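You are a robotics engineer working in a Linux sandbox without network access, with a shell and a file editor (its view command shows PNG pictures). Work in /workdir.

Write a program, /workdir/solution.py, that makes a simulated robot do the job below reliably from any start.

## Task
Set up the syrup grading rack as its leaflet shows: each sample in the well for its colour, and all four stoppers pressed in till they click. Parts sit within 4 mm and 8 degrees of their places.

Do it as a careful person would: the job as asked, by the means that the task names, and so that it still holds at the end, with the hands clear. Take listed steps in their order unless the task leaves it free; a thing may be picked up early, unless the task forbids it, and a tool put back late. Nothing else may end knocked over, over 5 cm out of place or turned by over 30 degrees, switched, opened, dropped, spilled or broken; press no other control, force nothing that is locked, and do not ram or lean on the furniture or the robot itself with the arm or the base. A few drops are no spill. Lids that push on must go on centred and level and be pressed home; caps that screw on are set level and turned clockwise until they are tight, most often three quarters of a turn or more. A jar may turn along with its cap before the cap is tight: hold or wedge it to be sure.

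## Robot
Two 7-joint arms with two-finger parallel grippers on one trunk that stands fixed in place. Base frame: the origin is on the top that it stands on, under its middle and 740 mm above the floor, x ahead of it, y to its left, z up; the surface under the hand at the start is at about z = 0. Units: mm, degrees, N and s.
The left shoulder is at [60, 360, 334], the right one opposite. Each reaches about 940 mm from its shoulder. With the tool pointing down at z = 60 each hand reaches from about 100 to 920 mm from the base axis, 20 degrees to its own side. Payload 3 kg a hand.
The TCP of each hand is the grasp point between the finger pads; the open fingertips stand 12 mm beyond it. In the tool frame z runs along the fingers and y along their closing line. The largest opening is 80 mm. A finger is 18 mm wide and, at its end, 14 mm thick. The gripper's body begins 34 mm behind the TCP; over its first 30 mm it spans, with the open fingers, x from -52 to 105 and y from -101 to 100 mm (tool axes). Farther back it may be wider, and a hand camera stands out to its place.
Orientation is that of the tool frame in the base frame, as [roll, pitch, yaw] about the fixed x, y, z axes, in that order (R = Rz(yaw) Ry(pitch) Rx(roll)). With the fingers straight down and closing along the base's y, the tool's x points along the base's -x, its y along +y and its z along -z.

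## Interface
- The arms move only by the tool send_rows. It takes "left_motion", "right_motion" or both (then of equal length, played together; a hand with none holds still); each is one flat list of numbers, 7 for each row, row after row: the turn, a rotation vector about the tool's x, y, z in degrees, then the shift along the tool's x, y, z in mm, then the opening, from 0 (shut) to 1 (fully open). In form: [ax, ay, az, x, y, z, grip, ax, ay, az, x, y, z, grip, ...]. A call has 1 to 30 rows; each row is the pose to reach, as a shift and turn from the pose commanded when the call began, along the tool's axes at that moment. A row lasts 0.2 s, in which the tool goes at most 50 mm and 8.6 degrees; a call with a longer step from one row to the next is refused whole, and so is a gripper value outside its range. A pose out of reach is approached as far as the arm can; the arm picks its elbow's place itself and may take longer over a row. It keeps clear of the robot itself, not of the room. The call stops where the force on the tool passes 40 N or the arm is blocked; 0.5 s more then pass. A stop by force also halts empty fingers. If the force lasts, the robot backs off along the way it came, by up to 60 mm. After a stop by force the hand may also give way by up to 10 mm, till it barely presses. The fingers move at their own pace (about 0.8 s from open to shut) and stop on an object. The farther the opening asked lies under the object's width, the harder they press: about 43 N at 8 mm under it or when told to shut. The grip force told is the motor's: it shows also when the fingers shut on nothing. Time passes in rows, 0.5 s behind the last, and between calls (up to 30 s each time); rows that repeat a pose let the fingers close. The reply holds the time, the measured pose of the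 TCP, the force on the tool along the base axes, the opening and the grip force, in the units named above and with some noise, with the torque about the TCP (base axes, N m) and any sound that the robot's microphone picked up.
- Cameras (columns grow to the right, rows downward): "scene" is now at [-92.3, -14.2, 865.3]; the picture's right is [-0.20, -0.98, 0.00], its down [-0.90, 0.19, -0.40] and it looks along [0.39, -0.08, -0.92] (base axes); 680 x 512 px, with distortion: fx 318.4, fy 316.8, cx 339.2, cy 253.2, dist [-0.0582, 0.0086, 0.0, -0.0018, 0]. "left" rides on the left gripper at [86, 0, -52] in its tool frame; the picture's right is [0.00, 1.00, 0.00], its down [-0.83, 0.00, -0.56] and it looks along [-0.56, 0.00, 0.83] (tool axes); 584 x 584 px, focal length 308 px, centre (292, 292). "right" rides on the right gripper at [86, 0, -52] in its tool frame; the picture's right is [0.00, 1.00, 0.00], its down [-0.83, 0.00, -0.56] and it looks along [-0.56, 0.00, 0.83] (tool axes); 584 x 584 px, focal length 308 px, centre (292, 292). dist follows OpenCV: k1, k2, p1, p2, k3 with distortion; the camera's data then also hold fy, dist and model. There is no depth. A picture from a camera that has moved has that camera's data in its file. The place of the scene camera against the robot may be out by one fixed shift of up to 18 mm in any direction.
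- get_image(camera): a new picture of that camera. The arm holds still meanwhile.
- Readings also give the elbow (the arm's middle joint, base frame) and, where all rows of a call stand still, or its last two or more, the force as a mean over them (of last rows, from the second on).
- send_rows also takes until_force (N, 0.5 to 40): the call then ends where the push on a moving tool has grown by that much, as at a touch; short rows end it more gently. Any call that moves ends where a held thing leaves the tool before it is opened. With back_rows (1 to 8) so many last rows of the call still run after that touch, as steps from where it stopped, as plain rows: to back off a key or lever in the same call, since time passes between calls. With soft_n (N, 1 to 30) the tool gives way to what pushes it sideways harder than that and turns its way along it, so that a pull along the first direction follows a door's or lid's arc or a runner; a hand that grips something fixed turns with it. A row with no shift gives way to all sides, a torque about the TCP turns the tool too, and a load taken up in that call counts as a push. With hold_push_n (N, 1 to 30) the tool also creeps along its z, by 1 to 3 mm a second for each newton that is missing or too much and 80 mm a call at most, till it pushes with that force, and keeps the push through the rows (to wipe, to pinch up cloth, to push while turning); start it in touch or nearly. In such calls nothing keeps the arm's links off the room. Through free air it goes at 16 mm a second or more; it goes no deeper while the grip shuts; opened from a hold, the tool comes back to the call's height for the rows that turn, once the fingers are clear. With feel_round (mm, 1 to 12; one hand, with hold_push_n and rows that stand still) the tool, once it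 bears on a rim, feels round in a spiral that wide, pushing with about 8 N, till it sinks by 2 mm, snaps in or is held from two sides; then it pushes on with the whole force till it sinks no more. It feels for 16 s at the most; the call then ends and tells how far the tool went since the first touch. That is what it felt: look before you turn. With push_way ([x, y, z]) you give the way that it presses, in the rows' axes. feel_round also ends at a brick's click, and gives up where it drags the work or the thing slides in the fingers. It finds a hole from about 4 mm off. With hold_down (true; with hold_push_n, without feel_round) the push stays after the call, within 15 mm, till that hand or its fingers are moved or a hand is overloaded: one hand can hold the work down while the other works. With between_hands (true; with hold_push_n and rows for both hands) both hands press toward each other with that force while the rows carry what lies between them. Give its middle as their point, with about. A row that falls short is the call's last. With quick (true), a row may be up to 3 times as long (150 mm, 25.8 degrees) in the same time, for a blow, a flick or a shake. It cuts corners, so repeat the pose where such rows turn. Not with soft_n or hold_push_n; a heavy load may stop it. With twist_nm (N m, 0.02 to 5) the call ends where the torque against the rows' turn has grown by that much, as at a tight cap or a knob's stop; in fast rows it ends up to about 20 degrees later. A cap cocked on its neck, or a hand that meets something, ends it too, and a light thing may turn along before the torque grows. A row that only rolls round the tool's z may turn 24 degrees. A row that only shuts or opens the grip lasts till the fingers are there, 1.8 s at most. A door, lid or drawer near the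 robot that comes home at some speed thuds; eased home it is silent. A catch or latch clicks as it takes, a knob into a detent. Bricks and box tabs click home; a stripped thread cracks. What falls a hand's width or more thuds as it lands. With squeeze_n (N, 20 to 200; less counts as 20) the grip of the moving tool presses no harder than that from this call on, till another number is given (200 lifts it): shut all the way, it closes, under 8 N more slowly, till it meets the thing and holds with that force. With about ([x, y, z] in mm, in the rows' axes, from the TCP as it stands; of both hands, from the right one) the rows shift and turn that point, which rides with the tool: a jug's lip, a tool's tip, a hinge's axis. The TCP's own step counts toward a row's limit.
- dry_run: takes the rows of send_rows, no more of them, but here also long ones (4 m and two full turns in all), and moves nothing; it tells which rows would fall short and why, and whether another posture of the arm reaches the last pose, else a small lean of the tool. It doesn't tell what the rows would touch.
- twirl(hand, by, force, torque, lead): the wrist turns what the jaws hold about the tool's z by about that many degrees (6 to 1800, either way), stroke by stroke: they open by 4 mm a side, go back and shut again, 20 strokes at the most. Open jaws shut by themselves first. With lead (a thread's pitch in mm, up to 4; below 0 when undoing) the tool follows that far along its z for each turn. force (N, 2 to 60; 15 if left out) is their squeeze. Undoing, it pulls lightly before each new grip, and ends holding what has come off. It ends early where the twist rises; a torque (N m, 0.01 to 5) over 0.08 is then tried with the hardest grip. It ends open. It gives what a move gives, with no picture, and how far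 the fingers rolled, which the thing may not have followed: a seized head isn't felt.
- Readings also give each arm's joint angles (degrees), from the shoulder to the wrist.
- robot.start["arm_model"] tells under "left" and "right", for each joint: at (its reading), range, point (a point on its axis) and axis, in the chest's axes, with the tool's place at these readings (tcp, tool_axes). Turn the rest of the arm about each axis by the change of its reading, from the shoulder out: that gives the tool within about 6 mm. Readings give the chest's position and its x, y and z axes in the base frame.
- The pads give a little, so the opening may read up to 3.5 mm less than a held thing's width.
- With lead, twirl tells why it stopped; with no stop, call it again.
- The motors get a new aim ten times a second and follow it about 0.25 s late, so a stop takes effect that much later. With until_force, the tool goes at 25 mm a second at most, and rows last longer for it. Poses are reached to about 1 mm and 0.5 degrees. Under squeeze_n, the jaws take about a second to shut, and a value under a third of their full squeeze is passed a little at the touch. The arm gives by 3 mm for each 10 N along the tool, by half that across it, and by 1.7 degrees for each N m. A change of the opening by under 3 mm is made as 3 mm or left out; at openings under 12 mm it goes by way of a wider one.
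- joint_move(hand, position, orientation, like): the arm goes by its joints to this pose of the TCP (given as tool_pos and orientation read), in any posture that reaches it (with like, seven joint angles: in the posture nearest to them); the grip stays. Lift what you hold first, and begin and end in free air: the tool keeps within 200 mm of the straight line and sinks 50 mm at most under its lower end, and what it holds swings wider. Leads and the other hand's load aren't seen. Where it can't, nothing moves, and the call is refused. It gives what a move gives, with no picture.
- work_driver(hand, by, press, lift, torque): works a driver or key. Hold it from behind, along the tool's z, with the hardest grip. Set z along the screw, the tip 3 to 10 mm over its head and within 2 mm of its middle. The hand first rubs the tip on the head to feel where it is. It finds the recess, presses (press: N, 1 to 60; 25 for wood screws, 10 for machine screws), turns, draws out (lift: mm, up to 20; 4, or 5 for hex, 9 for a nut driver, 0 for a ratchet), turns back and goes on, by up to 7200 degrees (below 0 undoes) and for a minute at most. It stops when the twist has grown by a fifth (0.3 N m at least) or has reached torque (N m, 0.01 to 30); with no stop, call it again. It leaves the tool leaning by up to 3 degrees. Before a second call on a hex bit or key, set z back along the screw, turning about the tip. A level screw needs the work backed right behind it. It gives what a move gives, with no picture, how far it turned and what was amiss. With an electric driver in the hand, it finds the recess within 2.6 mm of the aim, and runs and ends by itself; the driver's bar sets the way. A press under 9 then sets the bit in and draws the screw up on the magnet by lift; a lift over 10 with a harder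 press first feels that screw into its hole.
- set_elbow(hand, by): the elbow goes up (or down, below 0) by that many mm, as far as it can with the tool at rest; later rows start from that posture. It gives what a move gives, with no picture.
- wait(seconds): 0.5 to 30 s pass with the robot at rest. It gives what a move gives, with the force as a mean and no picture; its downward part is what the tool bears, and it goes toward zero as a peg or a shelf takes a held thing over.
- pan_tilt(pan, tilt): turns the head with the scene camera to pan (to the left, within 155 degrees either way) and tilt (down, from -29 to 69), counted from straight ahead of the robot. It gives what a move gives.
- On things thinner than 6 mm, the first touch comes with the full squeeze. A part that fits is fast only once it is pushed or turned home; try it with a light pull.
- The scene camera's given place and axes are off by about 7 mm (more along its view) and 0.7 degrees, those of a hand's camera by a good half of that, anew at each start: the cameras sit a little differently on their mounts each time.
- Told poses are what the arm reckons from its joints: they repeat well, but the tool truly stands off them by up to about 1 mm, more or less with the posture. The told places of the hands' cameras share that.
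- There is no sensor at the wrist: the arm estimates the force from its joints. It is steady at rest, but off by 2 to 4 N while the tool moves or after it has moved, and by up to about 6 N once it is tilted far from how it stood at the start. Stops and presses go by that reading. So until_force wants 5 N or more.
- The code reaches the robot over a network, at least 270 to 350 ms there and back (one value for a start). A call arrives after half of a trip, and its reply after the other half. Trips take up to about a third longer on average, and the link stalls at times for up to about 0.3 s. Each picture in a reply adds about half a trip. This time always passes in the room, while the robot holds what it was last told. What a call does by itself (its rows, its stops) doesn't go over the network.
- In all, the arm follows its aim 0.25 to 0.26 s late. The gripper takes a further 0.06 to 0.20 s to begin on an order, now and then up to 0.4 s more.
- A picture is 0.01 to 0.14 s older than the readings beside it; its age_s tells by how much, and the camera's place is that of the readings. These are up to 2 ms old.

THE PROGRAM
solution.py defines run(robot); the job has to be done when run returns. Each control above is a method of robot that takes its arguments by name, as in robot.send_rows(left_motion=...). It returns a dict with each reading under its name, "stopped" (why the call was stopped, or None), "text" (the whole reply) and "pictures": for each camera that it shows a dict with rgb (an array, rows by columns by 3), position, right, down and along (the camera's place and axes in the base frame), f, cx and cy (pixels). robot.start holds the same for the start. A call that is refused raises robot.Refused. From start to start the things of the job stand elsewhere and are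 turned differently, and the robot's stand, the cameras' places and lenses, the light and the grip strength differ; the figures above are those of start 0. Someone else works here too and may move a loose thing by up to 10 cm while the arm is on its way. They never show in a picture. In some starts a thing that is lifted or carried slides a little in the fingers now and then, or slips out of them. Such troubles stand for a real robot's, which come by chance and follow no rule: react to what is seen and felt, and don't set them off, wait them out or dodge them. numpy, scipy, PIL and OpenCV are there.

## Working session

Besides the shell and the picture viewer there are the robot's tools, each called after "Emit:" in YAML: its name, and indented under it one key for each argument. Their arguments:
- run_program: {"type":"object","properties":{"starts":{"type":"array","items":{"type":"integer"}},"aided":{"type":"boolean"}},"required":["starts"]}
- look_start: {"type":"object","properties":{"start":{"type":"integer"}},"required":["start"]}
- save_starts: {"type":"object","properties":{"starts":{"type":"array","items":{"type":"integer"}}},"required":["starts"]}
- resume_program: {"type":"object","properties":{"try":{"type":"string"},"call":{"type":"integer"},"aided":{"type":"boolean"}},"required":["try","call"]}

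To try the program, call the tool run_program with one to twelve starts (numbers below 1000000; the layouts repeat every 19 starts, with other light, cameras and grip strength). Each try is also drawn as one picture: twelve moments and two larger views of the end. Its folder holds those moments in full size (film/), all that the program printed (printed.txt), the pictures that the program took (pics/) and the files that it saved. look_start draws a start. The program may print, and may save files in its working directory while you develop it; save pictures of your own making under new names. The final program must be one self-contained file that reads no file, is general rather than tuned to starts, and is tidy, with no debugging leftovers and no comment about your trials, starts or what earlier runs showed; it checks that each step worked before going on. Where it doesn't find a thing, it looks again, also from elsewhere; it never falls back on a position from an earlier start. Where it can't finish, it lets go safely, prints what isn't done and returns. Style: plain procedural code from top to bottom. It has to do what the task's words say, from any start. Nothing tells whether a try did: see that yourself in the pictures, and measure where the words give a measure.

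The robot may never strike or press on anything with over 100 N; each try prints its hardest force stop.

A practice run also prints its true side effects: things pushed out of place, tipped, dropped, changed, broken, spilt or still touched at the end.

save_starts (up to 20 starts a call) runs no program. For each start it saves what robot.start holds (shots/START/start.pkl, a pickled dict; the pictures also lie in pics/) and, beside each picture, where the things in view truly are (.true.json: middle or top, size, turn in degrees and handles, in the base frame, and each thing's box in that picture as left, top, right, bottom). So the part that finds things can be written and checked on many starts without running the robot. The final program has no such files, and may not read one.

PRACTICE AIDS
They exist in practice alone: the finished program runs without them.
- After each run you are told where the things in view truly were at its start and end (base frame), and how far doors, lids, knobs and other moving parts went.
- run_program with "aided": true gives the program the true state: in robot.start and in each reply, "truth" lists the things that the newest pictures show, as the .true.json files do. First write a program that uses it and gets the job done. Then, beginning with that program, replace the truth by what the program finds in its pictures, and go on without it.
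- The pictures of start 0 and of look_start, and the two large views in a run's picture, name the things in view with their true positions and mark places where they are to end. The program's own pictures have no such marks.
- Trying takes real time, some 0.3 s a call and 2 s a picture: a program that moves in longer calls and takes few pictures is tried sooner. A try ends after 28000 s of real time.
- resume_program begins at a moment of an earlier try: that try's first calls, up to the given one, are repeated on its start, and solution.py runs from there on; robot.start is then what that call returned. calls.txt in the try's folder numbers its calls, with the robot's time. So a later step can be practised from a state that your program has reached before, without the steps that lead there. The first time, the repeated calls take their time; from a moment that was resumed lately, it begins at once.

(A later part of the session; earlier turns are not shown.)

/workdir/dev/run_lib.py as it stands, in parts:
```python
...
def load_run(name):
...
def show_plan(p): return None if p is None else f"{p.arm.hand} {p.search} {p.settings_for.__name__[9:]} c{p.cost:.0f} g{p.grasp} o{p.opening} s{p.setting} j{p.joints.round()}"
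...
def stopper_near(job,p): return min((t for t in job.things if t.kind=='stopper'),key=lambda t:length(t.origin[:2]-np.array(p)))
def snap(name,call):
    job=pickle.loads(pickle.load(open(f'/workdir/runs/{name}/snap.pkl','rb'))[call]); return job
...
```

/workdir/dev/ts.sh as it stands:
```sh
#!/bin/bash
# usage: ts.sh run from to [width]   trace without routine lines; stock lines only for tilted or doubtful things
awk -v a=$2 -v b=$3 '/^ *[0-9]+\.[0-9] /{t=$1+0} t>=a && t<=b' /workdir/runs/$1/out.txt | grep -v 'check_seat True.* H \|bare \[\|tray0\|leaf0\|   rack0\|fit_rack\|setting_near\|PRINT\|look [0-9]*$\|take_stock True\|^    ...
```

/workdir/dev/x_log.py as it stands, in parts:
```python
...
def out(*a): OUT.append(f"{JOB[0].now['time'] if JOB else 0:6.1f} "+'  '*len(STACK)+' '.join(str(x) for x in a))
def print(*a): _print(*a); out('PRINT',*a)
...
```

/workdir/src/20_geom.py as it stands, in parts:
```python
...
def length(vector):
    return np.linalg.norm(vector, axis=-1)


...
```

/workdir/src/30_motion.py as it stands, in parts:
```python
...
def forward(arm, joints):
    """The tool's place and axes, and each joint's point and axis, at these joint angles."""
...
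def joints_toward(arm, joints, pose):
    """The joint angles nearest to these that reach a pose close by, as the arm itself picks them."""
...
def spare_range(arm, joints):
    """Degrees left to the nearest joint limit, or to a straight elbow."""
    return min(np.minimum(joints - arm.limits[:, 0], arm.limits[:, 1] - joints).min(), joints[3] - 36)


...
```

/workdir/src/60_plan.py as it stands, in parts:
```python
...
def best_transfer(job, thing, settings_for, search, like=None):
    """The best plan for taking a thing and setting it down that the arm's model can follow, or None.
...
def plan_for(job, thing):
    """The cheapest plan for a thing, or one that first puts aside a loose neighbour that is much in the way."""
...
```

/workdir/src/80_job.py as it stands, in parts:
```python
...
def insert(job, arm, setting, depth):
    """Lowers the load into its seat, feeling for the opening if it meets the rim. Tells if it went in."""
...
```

```bash
cd /workdir; T=$(grep "STEP ('hydrometer" runs/026_start87/out.txt | head -1 | awk '{print int($1)}'); awk -v a=$T '/^ *[0-9]+\.[0-9] /{t=$1+0} t>=a' runs/026_start87/out.txt | grep -v 'check_seat True s.* H \|bare \[\|tray0\|leaf0\|   rack0\|setting_near\|PRINT\|take_stock True' | awk '!/look [0-9]+$/ || (p!~/look [0-9]+$/){print} {p=$0}' | sed 's/stopped in row [0-9]* ([a-z]* hand)//; s/  */ /g; s/\[ /[/g; s/ M\[[^]]*\]//' | cut -c1-170 | head -70
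```

```text
 505.1 look 53
 505.1 STEP ('hydrometer', 0) call 258
 505.1 plan_for hydr0 [335.2 -173.7 6.6] t0 s0.57 err[0.4 -0.4 0.1] t0 hydrom left coarse in_rack c10 g[335.4 -173.2 116.6 -90. 0. ] o25.4 s[364.9 21.5 126. -87.6 0.3]
 518.3 look 54
 525.8 relocate hydr0 [334.8 -173.2 6.1] t0 s0.57 err[-0.2 -0.2 -0.4] t0 hydrom
 525.8 prepare left fine in_rack c10 g[334.8 -173.1 116.1 -90. 0. ] o25.4 s[364.8 21.5 126. -87.6 0.1]
 536.2 take [334.2 -172.9 171.3 -90.3 -0.1] F[-1.5, -0.8, -0.3] w7.2 
 539.0 look 57
 539.0 look_at_load hydr0 [364.1 22.6 64.3] t0 s0.57 err[0.2 0.2 0.8] t1 hydrom
 539.0 fit_rack rack0 [372. 134.2 0. ] t0 s0.70 err[0. 0.2 0. ] t0 gradin
 546.1 lower [365.9 20.8 126.1 -87.5 -0.1] F[-2.1, -1.1, 1.6] w7.0 : F
 550.5 look 58
 550.5 check_seat True hydr0 [365.5 21.3 16. ] t0 s0.57 H err[0.3 -0.4 -0.5] t0 hydrom
 550.5 STEP ('plate', 0) call 285
 550.5 plan_for plat0 [399.5 -161.7 7.5] t2 s0.83 err[0.6 -0. 1.4] t2 backin left coarse in_rack c16 g[396.2 -162.3 83.4 -79.9 0. ] o22.0 s[396.1 157.8 91.9 -87.5 0. ]
 562.5 look 59
 565.7 relocate plat0 [399. -162.2 7. ] t3 s0.83 err[0. -0.5 1. ] t2 backin
 565.7 prepare left fine in_rack c16 g[395.5 -162.8 82.9 -80. 0. ] o22.0 s[396. 157.8 91.9 -87.5 0. ]
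 575.5 take [394.9 -162.4 137.7 -79.9 -0.1] F[-0.8, 0.4, -1.1] w4.0 
 579.3 look 61
 579.3 look_at_load plat0 [439.7 158.9 64.3] t3 s0.83 err[-0.3 -0.3 1.2] t0 backin
 579.3 fit_rack rack0 [371.7 134.6 -0. ] t0 s0.80 err[-0.3 0.6 -0. ] t0 gradin
 585.0 lower [395.6 158.6 117.2 -87.6 0. ] F[-0.3, 0.1, 1.8] w4.0 : F
 590.8 feel_round [397.8 158.8 104.8 -87.5 5.1] F[-2.7, -0.4, 4.6] w4.0 the left tool went since the first touch: [2.1, 0.3, -12.3] : it sank and bears again, or is held 
 592.3 lower [397.9 158.6 104.8 -87.5 5.1] F[-2.6, -0.2, 2.2] w4.0 : F
 598.3 look 62
 598.3 check_seat True plat0 [397.2 168.8 28.6] t7 s0.83 R err[-0.6 0.3 0.3] t7 backin
 598.3 SETBACK in put_in_rack the plate isn't home
 605.0 look 63
 630.9 fit_rack rack0 [369.1 134.2 0. ] t0 s0.51 err[-2.9 0.2 0. ] t0 gradin
 630.9 check_seat True plat0 [395.7 168.9 27.7] t7 s0.83 R err[-0.9 0.3 -0.6] t7 backin
 630.9 check_seat True hydr0 [365.9 21.8 28. ] t3 s0.57 R err[-1.1 2.7 11.4] t0 hydrom
 plat0 [395.7 168.9 27.7] t7 s0.83 R err[-0.9 0.3 -0.6] t7 backin
 hydr0 [365.9 21.8 28. ] t3 s0.57 R err[-1.1 2.7 11.4] t0 hydrom
 630.9 STEP ('hydrometer', 0) call 330
 630.9 plan_for hydr0 [365.9 21.8 28. ] t3 s0.57 R err[-1.1 2.7 11.4] t0 hydrom right coarse in_rack c10 g[362.5 26.5 137.8 60. 0. ] o25.4 s[360.3 22.5 125.9 62.4 -1.3]
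 644.8 look 71
 652.4 SETBACK in relocate the hydrometer isn't at [366. 22. 28.]
 659.2 look 74
 684.2 fit_rack rack0 [369.2 134.2 0. ] t0 s0.58 err[-2.8 0.2 0. ] t0 gradin
 684.2 check_seat True plat0 [395.9 169. 28.1] t7 s0.83 R err[-0.9 0.4 -0.2] t7 backin
 684.2 check_seat False hydr0 [367.6 21.4 16. ] t3 s0.57 R err[-0.7 1.2 -0.6] t0 hydrom
 684.2 check_seat False hydr0 [367.6 21.3 16. ] t3 s0.47 R err[-0.7 1.2 -0.6] t0 hydrom
 plat0 [395.9 169. 28.1] t7 s0.83 R err[-0.9 0.4 -0.2] t7 backin
 hydr0 [367.6 21.3 16. ] t3 s0.47 R err[-0.7 1.2 -0.6] t0 hydrom
 684.2 STEP ('hydrometer', 0) call 362
 684.2 plan_for hydr0 [367.6 21.3 16. ] t3 s0.47 R err[-0.7 1.2 -0.6] t0 hydrom right coarse in_rack c10 g[362.1 24.4 125.8 90. 0. ] o25.4 s[360.1 21.7 125.8 92.4 -1.7]
 702.4 look 82
 709.8 SETBACK in relocate the hydrometer isn't at [368. 21. 16.]
 716.7 look 85
 741.6 fit_rack rack0 [369.1 134. 0. ] t0 s0.55 err[-2.9 0. 0. ] t0 gradin
 741.6 check_seat True plat0 [395.4 169.4 28. ] t7 s0.83 R err[-1.1 0.9 -0.3] t7 backin
 741.6 check_seat True hydr0 [366.4 20.5 16. ] t2 s0.47 H err[0.2 0.5 -0.5] t0 hydrom
 plat0 [395.4 169.4 28. ] t7 s0.83 R err[-1.1 0.9 -0.3] t7 backin
 741.6 STEP ('plate', 0) call 395
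 741.6 plan_for plat0 [395.4 169.4 28. ] t7 s0.83 R err[-1.1 0.9 -0.3] t7 backin right coarse in_rack c21 g[398. 159.6 103.3 92.4 0. ] o22.0 s[396.4 157.2 92. 92.5 7.2]
 758.0 look 93
 761.0 relocate plat0 [395.4 168. 28.3] t7 s0.83 R err[-1.2 -0.5 -0. ] t7 backin
 761.0 prepare right fine in_rack c19 g[397.9 157.7 104.1 92.6 -3. ] o22.0 s[396.4 156.8 92.5 92.5 4.1]
 771.0 take [397.6 158. 159.7 92.3 -2.7] F[0.0, 1.1, 1.1] w4.0 
 772.8 look 95
 772.8 look_at_load plat0 [435. 159.4 63. ] t2 s0.83 err[0.3 -0.6 -0. ] t0 backin
 772.8 fit_rack rack0 [372.3 133.9 -0. ] t0 s0.79 err[0.3 -0.1 -0. ] t0 gradin
 778.9 lower [398.9 157. 113.9 92.4 4. ] F[-0.4, 1.9, 0.6] w4.0 : F
 794.5 feel_round [398.8 157.4 92. 91.6 5.3] F[-2.1, -0.2, 0.1] w4.1 the right tool went since the first touch: [-0.3, -0.1, -0.3] : it sank and bears again, or is held f
 800.5 look 96
 800.5 check_seat True plat0 [398.5 159.1 16. ] t0 s0.83 H err[0.6 0.1 -0. ] t0 backin
 807.8 look 97
 833.8 fit_rack rack0 [370.7 134.2 0. ] t0 s0.44 err[-1.3 0.2 0. ] t0 gradin
 833.8 fit_rack rack0 [384.9 134.7 0. ] t0 s0.31 err[12.9 0.7 0. ] t0 gradin
```

```bash
cd /workdir && T=$(grep "STEP ('stopper', 1" runs/026_start45/out.txt | head -1 | awk '{print int($1)}'); dev/ts.sh 026_start45 $T $((T+330)) 200 | head -60
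```

```text
 327.2 STEP ('stopper', 1) call 174
 327.2 plan_for stop1 [298.8 -466.5 21.3] t0 s0.81 err[-0.2 0.5 -1.7] t0 stoppe right coarse in_rack c56 g[295.9 -468.1 33.9 30 -28 ] o41.0 s[260.1 -122.4 108.1 194.9 -28 ]
 354.5 relocate stop1 [299.1 -465.9 22.2] t0 s0.81 err[0.1 1.1 -0.8] t0 stoppe
 354.5 prepare right fine in_rack c50 g[295.6 -466.8 31.5 15 -24 ] o41.0 s[260.5 -122.3 104.8 194.9 -24 ]
 368.4 take [319.8 -557.7 78.1 14.8 -24 ] F[-1.8, -0.1, -0.7] w21.8 
 368.4 SETBACK in put_in_rack the right arm has no way to [260 -122 139 195 -24.]
 369.9 SETBACK in put_down the right arm has no way to [191 198 63 120 -24.]
 369.9 SETBACK in put_down the right arm has no way to [193 201 63 180 -24.]
 369.9 SETBACK in put_down the right arm has no way to [322 -258 63 60 -24.]
 369.9 SETBACK in put_down the right arm has no way to [274 -243 63 60 -24.]
 369.9 SETBACK in put_down the right arm has no way to [278 -243 63 120 -24.]
 369.9 SETBACK in put_down the right arm has no way to [187 198 63 60 -24.]
 369.9 SETBACK in put_down the right arm has no way to [296 -467 62 15 -24.]
 377.0 lower [320.5 -557.6 30.5 14.8 -24 ] F[-1.4, 0.5, -0.4] w21.7 : F
 410.1 STEP ('stopper', 1) call 218
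 410.1 plan_for stop1 [324.2 -556.4 22 ] t0 s0.78 err[0.2 0.6 -1 ] t0 stoppe right coarse in_rack c41 g[323.4 -557.7 33.2 -120 12 ] o41.0 s[258.2 -122.1 106.7 14.9 12 ]
 440.5 relocate stop1 [323.6 -555.4 23 ] t0 s0.78 err[-0.4 1.6 0 ] t0 stoppe
 440.5 prepare right fine in_rack c39 g[322.6 -557 31.3 -120 12 ] o41.0 s[258.6 -122 103.7 14.9 12 ]
 451.2 take [322.5 -556.5 86.8 -120.1 11.9] F[-0.7, -1.6, -0.3] w21.8 
 459.2 look_at_load stop1 [257.2 -122.9 125.3] t1 s0.78 err[0.1 0.1 0.3] t0 stoppe
 464.7 lower [258.4 -122.5 107.8 14.9 11.6] F[-0.6, 0.5, -0.5] w21.4 heard: snap : F
 467.4 STEP ('stopper', 2) call 245
 467.4 plan_for stop2 [244.3 -513.2 21.5] t0 s0.72 err[0.3 -0.2 -1.5] t0 stoppe right coarse in_rack c36 g[244.7 -511.8 29.7 75 12 ] o41.0 s[312 -136.1 103.7 74.7 12 ]
 490.0 relocate stop2 [245 -512 22.3] t0 s0.72 err[1 1 -0.7] t0 stoppe
 490.0 prepare right fine in_rack c36 g[245.6 -510.3 30.5 70 12 ] o41.0 s[312.1 -135.7 103.7 74.7 12 ]
 490.0 SEND stops so far: 1 : the arm was blocked (arm near the robot's body); the commanded pose is now the measured one
 495.8 SETBACK in take the right arm didn't get to [246 -510 48 70 12.] (: the arm was blocked (arm near the robot's body); the commanded pose is now the measured one)
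 495.8 SEND right hand out of reach, approached as far as the arm can: row 1 (row 1: the arm would meet the robot's body; short by 17.0 mm and 0.0 degrees) stops so far: 1
 496.8 SEND right hand out of reach, approached as far as the arm can: row 1 (row 1: the arm would meet the robot's body; short by 17.0 mm and 0.0 degrees) stops so far: 1
 498.0 SEND stops so far: 2 : the arm was blocked (arm near the robot's body); the commanded pose is now the measured one
 499.3 SEND right hand out of reach, approached as far as the arm can: row 2 (row 2: joint 4 at its end (1 is at the shoulder); short by 32.0 mm and 0.0 degrees) stops so far: 2
 530.6 STEP ('stopper', 2) call 284
 530.6 plan_for stop2 [244.3 -513.4 21.1] t0 s0.73 err[0.3 -0.4 -1.9] t0 stoppe right coarse in_rack c37 g[244.7 -512 29.3 75 12 ] o41.0 s[312.1 -135.1 103.7 75 12 ]
 561.3 relocate stop2 [245.1 -512.1 22.2] t0 s0.73 err[1.1 0.9 -0.8] t0 stoppe
 561.3 prepare right fine in_rack c36 g[245.8 -510.3 30.4 70 12 ] o41.0 s[312.2 -134.7 103.7 75 12 ]
 561.3 SEND stops so far: 3 : the arm was blocked (arm near the robot's body); the commanded pose is now the measured one
 567.1 SETBACK in take the right arm didn't get to [246 -510 48 70 12.] (: the arm was blocked (arm near the robot's body); the commanded pose is now the measured one)
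 567.1 SEND right hand out of reach, approached as far as the arm can: row 2 (row 2: joint 4 at its end (1 is at the shoulder); short by 33.0 mm and 0.0 degrees) stops so far: 4 : the
 568.5 SEND right hand out of reach, approached as far as the arm can: row 2 (row 2: joint 4 at its end (1 is at the shoulder); short by 33.0 mm and 0.0 degrees) stops so far: 5 : the
 570.0 SEND right hand out of reach, approached as far as the arm can: row 2 (row 2: joint 4 at its end (1 is at the shoulder); short by 30.0 mm and 0.0 degrees) stops so far: 6 : the
 571.4 SEND right hand out of reach, approached as far as the arm can: row 2 (row 2: joint 4 at its end (1 is at the shoulder); short by 31.0 mm and 0.0 degrees) stops so far: 7 : the
 hydr0 [339.5 -456.7 2.7] t3 s0.45 err[-0.1 3.7 -3.9] t5 hydrom
 600.9 STEP ('stopper', 2) call 323
 600.9 plan_for stop2 [249.1 -506.5 21.3] t0 s0.71 err[0.1 0.5 -1.7] t0 stoppe right coarse in_rack c41 g[246.7 -506.5 30.3 0 -20 ] o41.0 s[311.1 -139 104.5 75 -20 ]
 632.9 relocate stop2 [249.2 -506.7 22.5] t0 s0.71 err[0.2 0.3 -0.5] t0 stoppe
 632.9 prepare right fine in_rack c37 g[246.8 -506.7 31 -0 -15 ] o41.0 s[309.5 -137.3 104 15 -15 ]
 645.5 take [314.2 -573.6 76.4 0 -14.9] F[-1.8, -0.2, -0.1] w21.8 stops so far: 7
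 652.1 look_at_load stop2 [312.7 -135.7 129.5] t0 s0.71 err[-0.3 0.3 -0.5] t0 stoppe
```

```bash
cd /workdir && ls runs/026_start45 runs/026_start45/film | head -30; sed -n '190,200p;262,270p' runs/026_start45/calls.txt | cut -c1-200; cat > /tmp/p45.py <<'E'
import sys; sys.path.insert(0,'/workdir/dev')
from run_lib import *
job,L=load_run('026_start45')
for i,e in enumerate(L):
    n=e['now']
    if 335<n['time']<372 or 475<n['time']<510 or 550<n['time']<580: print(i,n['time'],e['cam'],np.array(n['right_tool_pos']),np.array(n['right_joint angles']),n['right_elbow'])
for call,w in ((174,(298.8,-466.5)),(245,(244.3,-513.2))):
    job=snap('026_start45',call); th=stopper_near(job,w); th.well={174:1,245:2}[call]
    p=plan_for(job,th); print(show_plan(p)); p=best_transfer(job,th,p.settings_for,'fine',p); print(show_plan(p),'out',p.out[-1],'above',p.above)
    j=p.joints
    for q in p.out: j,_=joints_toward(p.arm,j,q)
    print('at hover',j)
    for q in p.carry[::4]+[p.carry[-1]]: pass
    js=[]
    for q in p.carry: j,_=joints_toward(p.arm,j,q); js.append(j)
    print('min spare in carry',min(spare_range(p.arm,j) for j in js),np.min(js,0),np.max(js,0))
E
python3 /tmp/p45.py
```

```text
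runs/026_start45:
calls.txt
film
film.png
log.pkl
mounts.pkl
out.txt
pics
printed.txt
snap.pkl
solution.py

runs/026_start45/film:
00_0s.png
01_27s.png
02_79s.png
03_103s.png
04_151s.png
05_190s.png
06_264s.png
07_333s.png
08_473s.png
09_585s.png
10_763s.png
11_844s.png
190 357.3 s dry_run
191 361.1 s send_rows
192 363.4 s send_rows
193 364.8 s send_rows
194 368.4 s send_rows
195 369.9 s send_rows
196 377.0 s send_rows
197 378.2 s send_rows
198 379.7 s send_rows
199 382.1 s send_rows
200 385.0 s joint_move
262 496.8 s send_rows
263 498.0 s send_rows
264 499.3 s send_rows
265 502.1 s send_rows
266 505.4 s joint_move
267 506.5 s send_rows
268 506.8 s get_image
269 509.4 s send_rows
270 509.8 s get_image
39 347.1 right [ 343.4 -550.6  124.8] [ -51.5   -3.1    9.5  157.8   39.3   43.8 -145.5] [111.0, -402.1, 654.1]
40 352.2 right [ 395.7 -519.9  170.1] [ -48.   -14.6   20.8  163.3   65.8   31.4 -115.5] [78.0, -337.0, 659.0]
41 354.5 right [ 343.3 -550.8   79. ] [ -50.2    3.6   14.4  161.2   83.4   24.8 -145.8] [140.0, -422.8, 643.9]
55 483.1 right [ 292.5 -593.7  120. ] [ -12.4  -10.3  -45.6  170.2  -59.3   10.2 -115.2] [48.1, -418.0, 655.0]
56 487.9 right [ 291.6 -593.6  145.4] [-10.7 -19.1 -40.2 168.8 -52.   28.5 -78.2] [7.0, -404.0, 653.0]
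57 490.0 right [ 293.2 -594.3   75.4] [-10.6   4.2 -41.2 165.6 -58.4   7.9 -68.7] [134.1, -429.0, 644.8]
58 506.5 right [ 342.5 -380.9  321.6] [ -3.5 -34.5   0.  150.7  -1.   83.5  -3.6] [-50.9, -353.1, 641.1]
59 509.4 right [ 430.5 -249.6  321.5] [  3.3 -15.5  10.4 134.3   6.8  80.6  10.8] [53.2, -345.1, 659.8]
66 554.0 right [ 291.8 -594.6  120.7] [ -12.   -10.6  -46.3  170.1  -60.1   10.5 -114.8] [46.0, -418.0, 654.9]
67 558.9 right [ 291.7 -593.7  145.3] [-10.5 -19.  -40.5 168.7 -51.5  28.5 -78.7] [7.0, -404.9, 652.9]
68 561.3 right [ 293.1 -594.4   75.2] [-10.3   4.3 -41.5 165.5 -59.3   7.9 -68. ] [134.0, -428.9, 645.0]
69 577.0 right [ 342.7 -380.7  322. ] [ -3.4 -34.5  -0.1 150.5  -1.1  83.6  -2.8] [-51.1, -353.9, 640.9]
70 579.8 right [ 430.  -249.2  321.7] [  3.7 -15.4   9.9 134.3   7.1  80.8  10.2] [52.9, -345.9, 659.9]
right coarse in_rack c56 g[ 295.9 -468.1   33.9   30.   -28. ] o41.0 s[ 260.1 -122.4  108.1  194.9  -28. ] j[ -54.   10.   25.  167.  117.   22. -175.]
right fine in_rack c52 g[ 295.2 -467.4   33.6   15.   -24. ] o41.0 s[ 260.5 -122.3  107.8  194.9  -24. ] j[ -58.   11.   32.  164.  139.   16. -181.] out [ 319.8 -559.2   79.6   15.   -24. ] above [-71.6 -51.2  23.  163.6  45.7  64.5 -90.7]
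at hover [ -67.5    2.4   33.4  163.2   94.2   16.7 -141.4]
min spare in carry 3.009520300268065 [ -67.9  -29.1   31.   154.8   22.6   18.8 -177.6] [ -14.    -1.7   76.9  171.    89.6   68.1 -107.4]
right coarse in_rack c36 g[ 244.7 -511.8   29.7   75.    12. ] o41.0 s[ 312.  -136.1  103.7   74.7   12. ] j[ -15.   14.  -32.  164. -119.    4.   -2.]
right fine in_rack c36 g[ 244.8 -511.4   29.7   75.    12. ] o41.0 s[ 312.1 -135.7  103.7   74.7   12. ] j[ -15.   14.  -32.  164. -119.    4.   -2.] out [ 292.3 -593.7   75.7   75.    12. ] above [ -9.3 -48.3 -28.3 158.7 -35.5  67.1 -90. ]
at hover [-10.6   4.  -41.2 165.6 -59.3   8.1 -68. ]
min spare in carry 5.394860740480965 [-11.  -27.5 -41.  159.5 -57.1  11.8 -81.9] [ 38.2  -0.4   6.5 168.6  -6.3  46.2 -21.3]
```

```bash
cd /workdir && sed -n '255,263p' runs/026_start45/calls.txt; cp solution.py /tmp/solution_log.py; cat > solution.py <<'E'
def run(robot):
    s=robot.start
    print({k:s[k] for k in s if k.startswith('right') or k in('stopped','time')})
    print(s['text'][-400:])
    robot.pan_tilt(pan=-70,tilt=66)
    robot.get_image(camera='scene'); robot.get_image(camera='right')
E
```

```text
255 486.3 s dry_run
256 487.9 s send_rows
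257 488.3 s get_image
258 490.0 s send_rows
259 490.4 s get_image
260 492.2 s dry_run
261 495.8 s send_rows
262 496.8 s send_rows
263 498.0 s send_rows
```

Emit:
resume_program:
  try: "026_start45"
  call: 261
  aided: true

```text
start 45: the program ran to its end; ended at 499 s after 3 calls; force stops 0; side effects: none; picture: runs/027_start45/film.png
truly, at the start (base frame, mm): grading rack middle [309.0, -125.0, 20.0], turned -15.0 degrees; golden syrup sample middle [289.0, 42.0, 43.0], turned 128.0 degrees; amber syrup sample middle [186.0, 111.0, 37.0], turned 3.0 degrees; dark syrup sample middle [396.0, 152.0, 43.0], turned 93.0 degrees; very dark syrup sample middle [372.0, 95.0, 43.0], turned -112.0 degrees; hydrometer middle [335.0, -469.0, 72.0], turned -89.0 degrees; backing plate middle [398.0, -468.0, 51.0], turned -89.0 degrees; stopper middle [333.0, -412.0, 18.0], turned -75.0 degrees; stopper middle [299.0, -467.0, 18.0], turned 29.0 degrees; syrup grading leaflet middle [592.0, -212.0, 133.0], turned -88.0 degrees; sample tray middle [355.0, 86.0, 6.0], turned -89.0 degrees; stopper tray middle [332.0, -469.0, 15.0], turned -89.0 degrees; green t-shirt middle [409.0, 312.0, 32.0], its own corners (two of the hem, then the upper outer ends) [[405.0, 391.0, 1.0], [413.0, 319.0, 1.0], [311.0, 263.0, 1.0], [486.0, 367.0, 1.0]], the middle of its top edge [387.0, 228.0, 5.0], 21% lying open
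truly, at the end (base frame, mm): grading rack middle [309.0, -125.0, 20.0], turned -15.0 degrees; golden syrup sample middle [205.0, -110.0, 53.0], turned 165.0 degrees; amber syrup sample middle [258.0, -123.0, 53.0], turned -15.0 degrees; dark syrup sample middle [311.0, -137.0, 53.0], turned 165.0 degrees; very dark syrup sample middle [363.0, -152.0, 53.0], turned -105.0 degrees; hydrometer middle [335.0, -469.0, 72.0], turned -89.0 degrees; backing plate middle [398.0, -468.0, 51.0], turned -89.0 degrees; stopper middle [205.0, -110.0, 91.0], turned -82.0 degrees; stopper middle [258.0, -123.0, 91.0], turned 161.0 degrees; stopper middle [163.0, -480.0, 12.0], turned 125.0 degrees; stopper middle [244.0, -513.0, 18.0], turned -24.0 degrees; stopper tray middle [332.0, -469.0, 15.0], turned -89.0 degrees
{'stopped': "stopped in row 12 (right hand): the arm was blocked (arm near the robot's body); the commanded pose is now the measured one", 'time': 495.8, 'right_tool_pos': [250.9, -525.0, 54.1], 'right_orientation': [179.7, -11.9, -109.5], 'right_ft_force': [-1.4, 1.5, -0.6], 'right_moment': [-0.03, -0.02, 0.3], 'right_grip_width': 41.3, 'right_grip_force': 0.2, 'right_joint angles': [-18.7, 3.9, -33.1, 170.5, -89.6, 8.0, -33.1], 'right_elbow': [131.0, -432.1, 645.0], "right joints allow a turn about the tool's z of": [150.0, -170.0]}
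33.1, 170.5, -89.6, 8.0, -33.1]
right_elbow: [131.0, -432.1, 645.0]
right joints allow a turn about the tool's z of: [150.0, -170.0]
chest position: [0.0, 0.1, 333.9]
chest axes: [[1.0, 0.0, 0.0], [0.0, 1.0, 0.0], [0.0, 0.0, 1.0]]
head pan, tilt: [-16.4, 64.2]
stops so far: 1
stopped in row 12 (right hand): the arm was blocked (arm near the robot's body); the commanded pose is now the measured one
```

```bash
cd /workdir && cp /tmp/solution_log.py solution.py; ls runs/027_start45/pics; cat > /tmp/p45b.py <<'E'
import sys; sys.path.insert(0,'/workdir/dev')
from run_lib import *
job=snap('026_start45',245); th=stopper_near(job,(244.3,-513.2)); th.well=2
p=plan_for(job,th); p=best_transfer(job,th,p.settings_for,'fine',p); arm=p.arm
j=np.array([-10.6,4.2,-41.2,165.6,-58.4,7.9,-68.7])
for q in p.out[::-1]:
    j,_=joints_toward(arm,j,q); h=forward(arm,j)[2]; print(q,j,'wrist',h[4],h[6],'wrist-shoulder axis',length((h[4]-arm.shoulder)[:2]).round(),length((h[6]-arm.shoulder)[:2]).round())
h=forward(arm,np.array([-18.7,3.9,-33.1,170.5,-89.6,8.0,-33.1])); print(h[0],h[2])
E
python3 /tmp/p45b.py; python3 -c "
import cv2,glob,numpy as np
f=sorted(glob.glob('/workdir/runs/027_start45/pics/*scene.png'))[-1]; a=cv2.imread(f); b=cv2.imread('/workdir/runs/027_start45/film/'+sorted(__import__('os').listdir('/workdir/runs/027_start45/film'))[-1]); b=cv2.resize(b,(int(b.shape[1]*512/b.shape[0]),512)); cv2.imwrite('/tmp/a.png',np.hstack([a,b]))"
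```

```text
305_scene.json
305_scene.png
306_right.json
306_right.png
[ 292.3 -593.7   75.7   75.    12. ] [-10.5   4.  -41.4 165.6 -59.3   8.1 -68. ] wrist [ 216.4 -562.1  285. ] [ 297.7 -573.6  173.5] wrist-shoulder axis 256.0 320.0
[ 289.6 -589.1   74.1   75.    12. ] [-10.2   4.  -41.8 166.  -61.5   7.9 -65.9] wrist [ 214.2 -560.7  284.1] [ 295.1 -569.1  171.9] wrist-shoulder axis 253.0 315.0
[ 284.4 -580.    71.    75.    12. ] [ -9.6   4.  -42.7 166.7 -66.2   7.4 -61.5] wrist [ 210.3 -558.   282.2] [ 289.8 -559.9  168.8] wrist-shoulder axis 249.0 305.0
[ 279.1 -570.9   67.9   75.    12. ] [ -9.1   4.2 -43.5 167.3 -70.9   7.  -56.9] wrist [ 207.  -555.6  280.4] [ 284.5 -550.8  165.7] wrist-shoulder axis 245.0 295.0
[ 273.8 -561.7   64.8   75.    12. ] [ -8.5   4.4 -44.1 167.9 -75.8   6.7 -52.1] wrist [ 204.3 -553.2  278.5] [ 279.3 -541.6  162.6] wrist-shoulder axis 241.0 285.0
[ 268.5 -552.6   61.7   75.    12. ] [ -8.    4.7 -44.6 168.3 -80.7   6.3 -47. ] wrist [ 202.4 -551.   276.6] [ 274.  -532.5  159.5] wrist-shoulder axis 238.0 275.0
[ 263.2 -543.4   58.6   75.    12. ] [ -7.5   5.1 -44.9 168.6 -85.7   5.9 -41.7] wrist [ 201.3 -548.7  274.7] [ 268.7 -523.4  156.4] wrist-shoulder axis 236.0 265.0
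[ 258.  -534.3   55.5   75.    12. ] [ -7.1   5.6 -44.9 168.9 -90.8   5.6 -36.1] wrist [ 201.1 -546.4  272.7] [ 263.4 -514.2  153.3] wrist-shoulder axis 234.0 255.0
[ 252.7 -525.1   52.3   75.    12. ] [ -6.7   6.2 -44.6 169.  -96.    5.4 -30.2] wrist [ 201.9 -543.9  270.6] [ 258.2 -505.1  150.2] wrist-shoulder axis 232.0 246.0
[ 247.4 -516.    49.2   75.    12. ] [  -6.5    6.8  -43.9  169.1 -101.1    5.2  -24.1] wrist [ 203.6 -541.   268.4] [ 252.9 -495.9  147. ] wrist-shoulder axis 231.0 236.0
[ 244.8 -511.4   47.7   75.    12. ] [  -6.6    7.1  -43.3  169.2 -103.7    5.1  -20.9] wrist [ 204.8 -539.3  267.2] [ 250.2 -491.4  145.5] wrist-shoulder axis 231.0 231.0
[ 244.8 -511.4   44.7   75.    12. ] [  -6.9    8.7  -42.4  168.1 -106.6    4.3  -17.2] wrist [ 209.6 -542.5  264.6] [ 250.2 -491.4  142.5] wrist-shoulder axis 236.0 231.0
[ 244.8 -511.4   38.7   75.    12. ] [  -8.3   11.4  -39.6  166.  -112.7    3.2   -9.5] wrist [ 220.  -548.1  259.2] [ 250.2 -491.4  136.5] wrist-shoulder axis 247.0 231.0
[ 244.8 -511.4   32.7   75.    12. ] [ -10.9   13.5  -35.8  164.1 -118.1    2.8   -2.6] wrist [ 229.8 -551.8  253.4] [ 250.2 -491.4  130.5] wrist-shoulder axis 256.0 231.0
[ 244.8 -511.4   29.7   75.    12. ] [ -12.6   14.4  -33.7  163.4 -120.3    2.9    0.2] wrist [ 234.  -553.   250.5] [ 250.2 -491.4  127.5] wrist-shoulder axis 260.0 231.0
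[ 251.2 -525.    54. ] [[  60.  -359.9  333.9]
 [  60.  -359.9  333.9]
 [  80.4 -366.8  649.2]
 [ 131.3 -431.5  644.5]
 [ 197.  -537.3  271.9]
 [ 197.  -537.3  271.9]
 [ 258.5 -505.8  151.9]]
```

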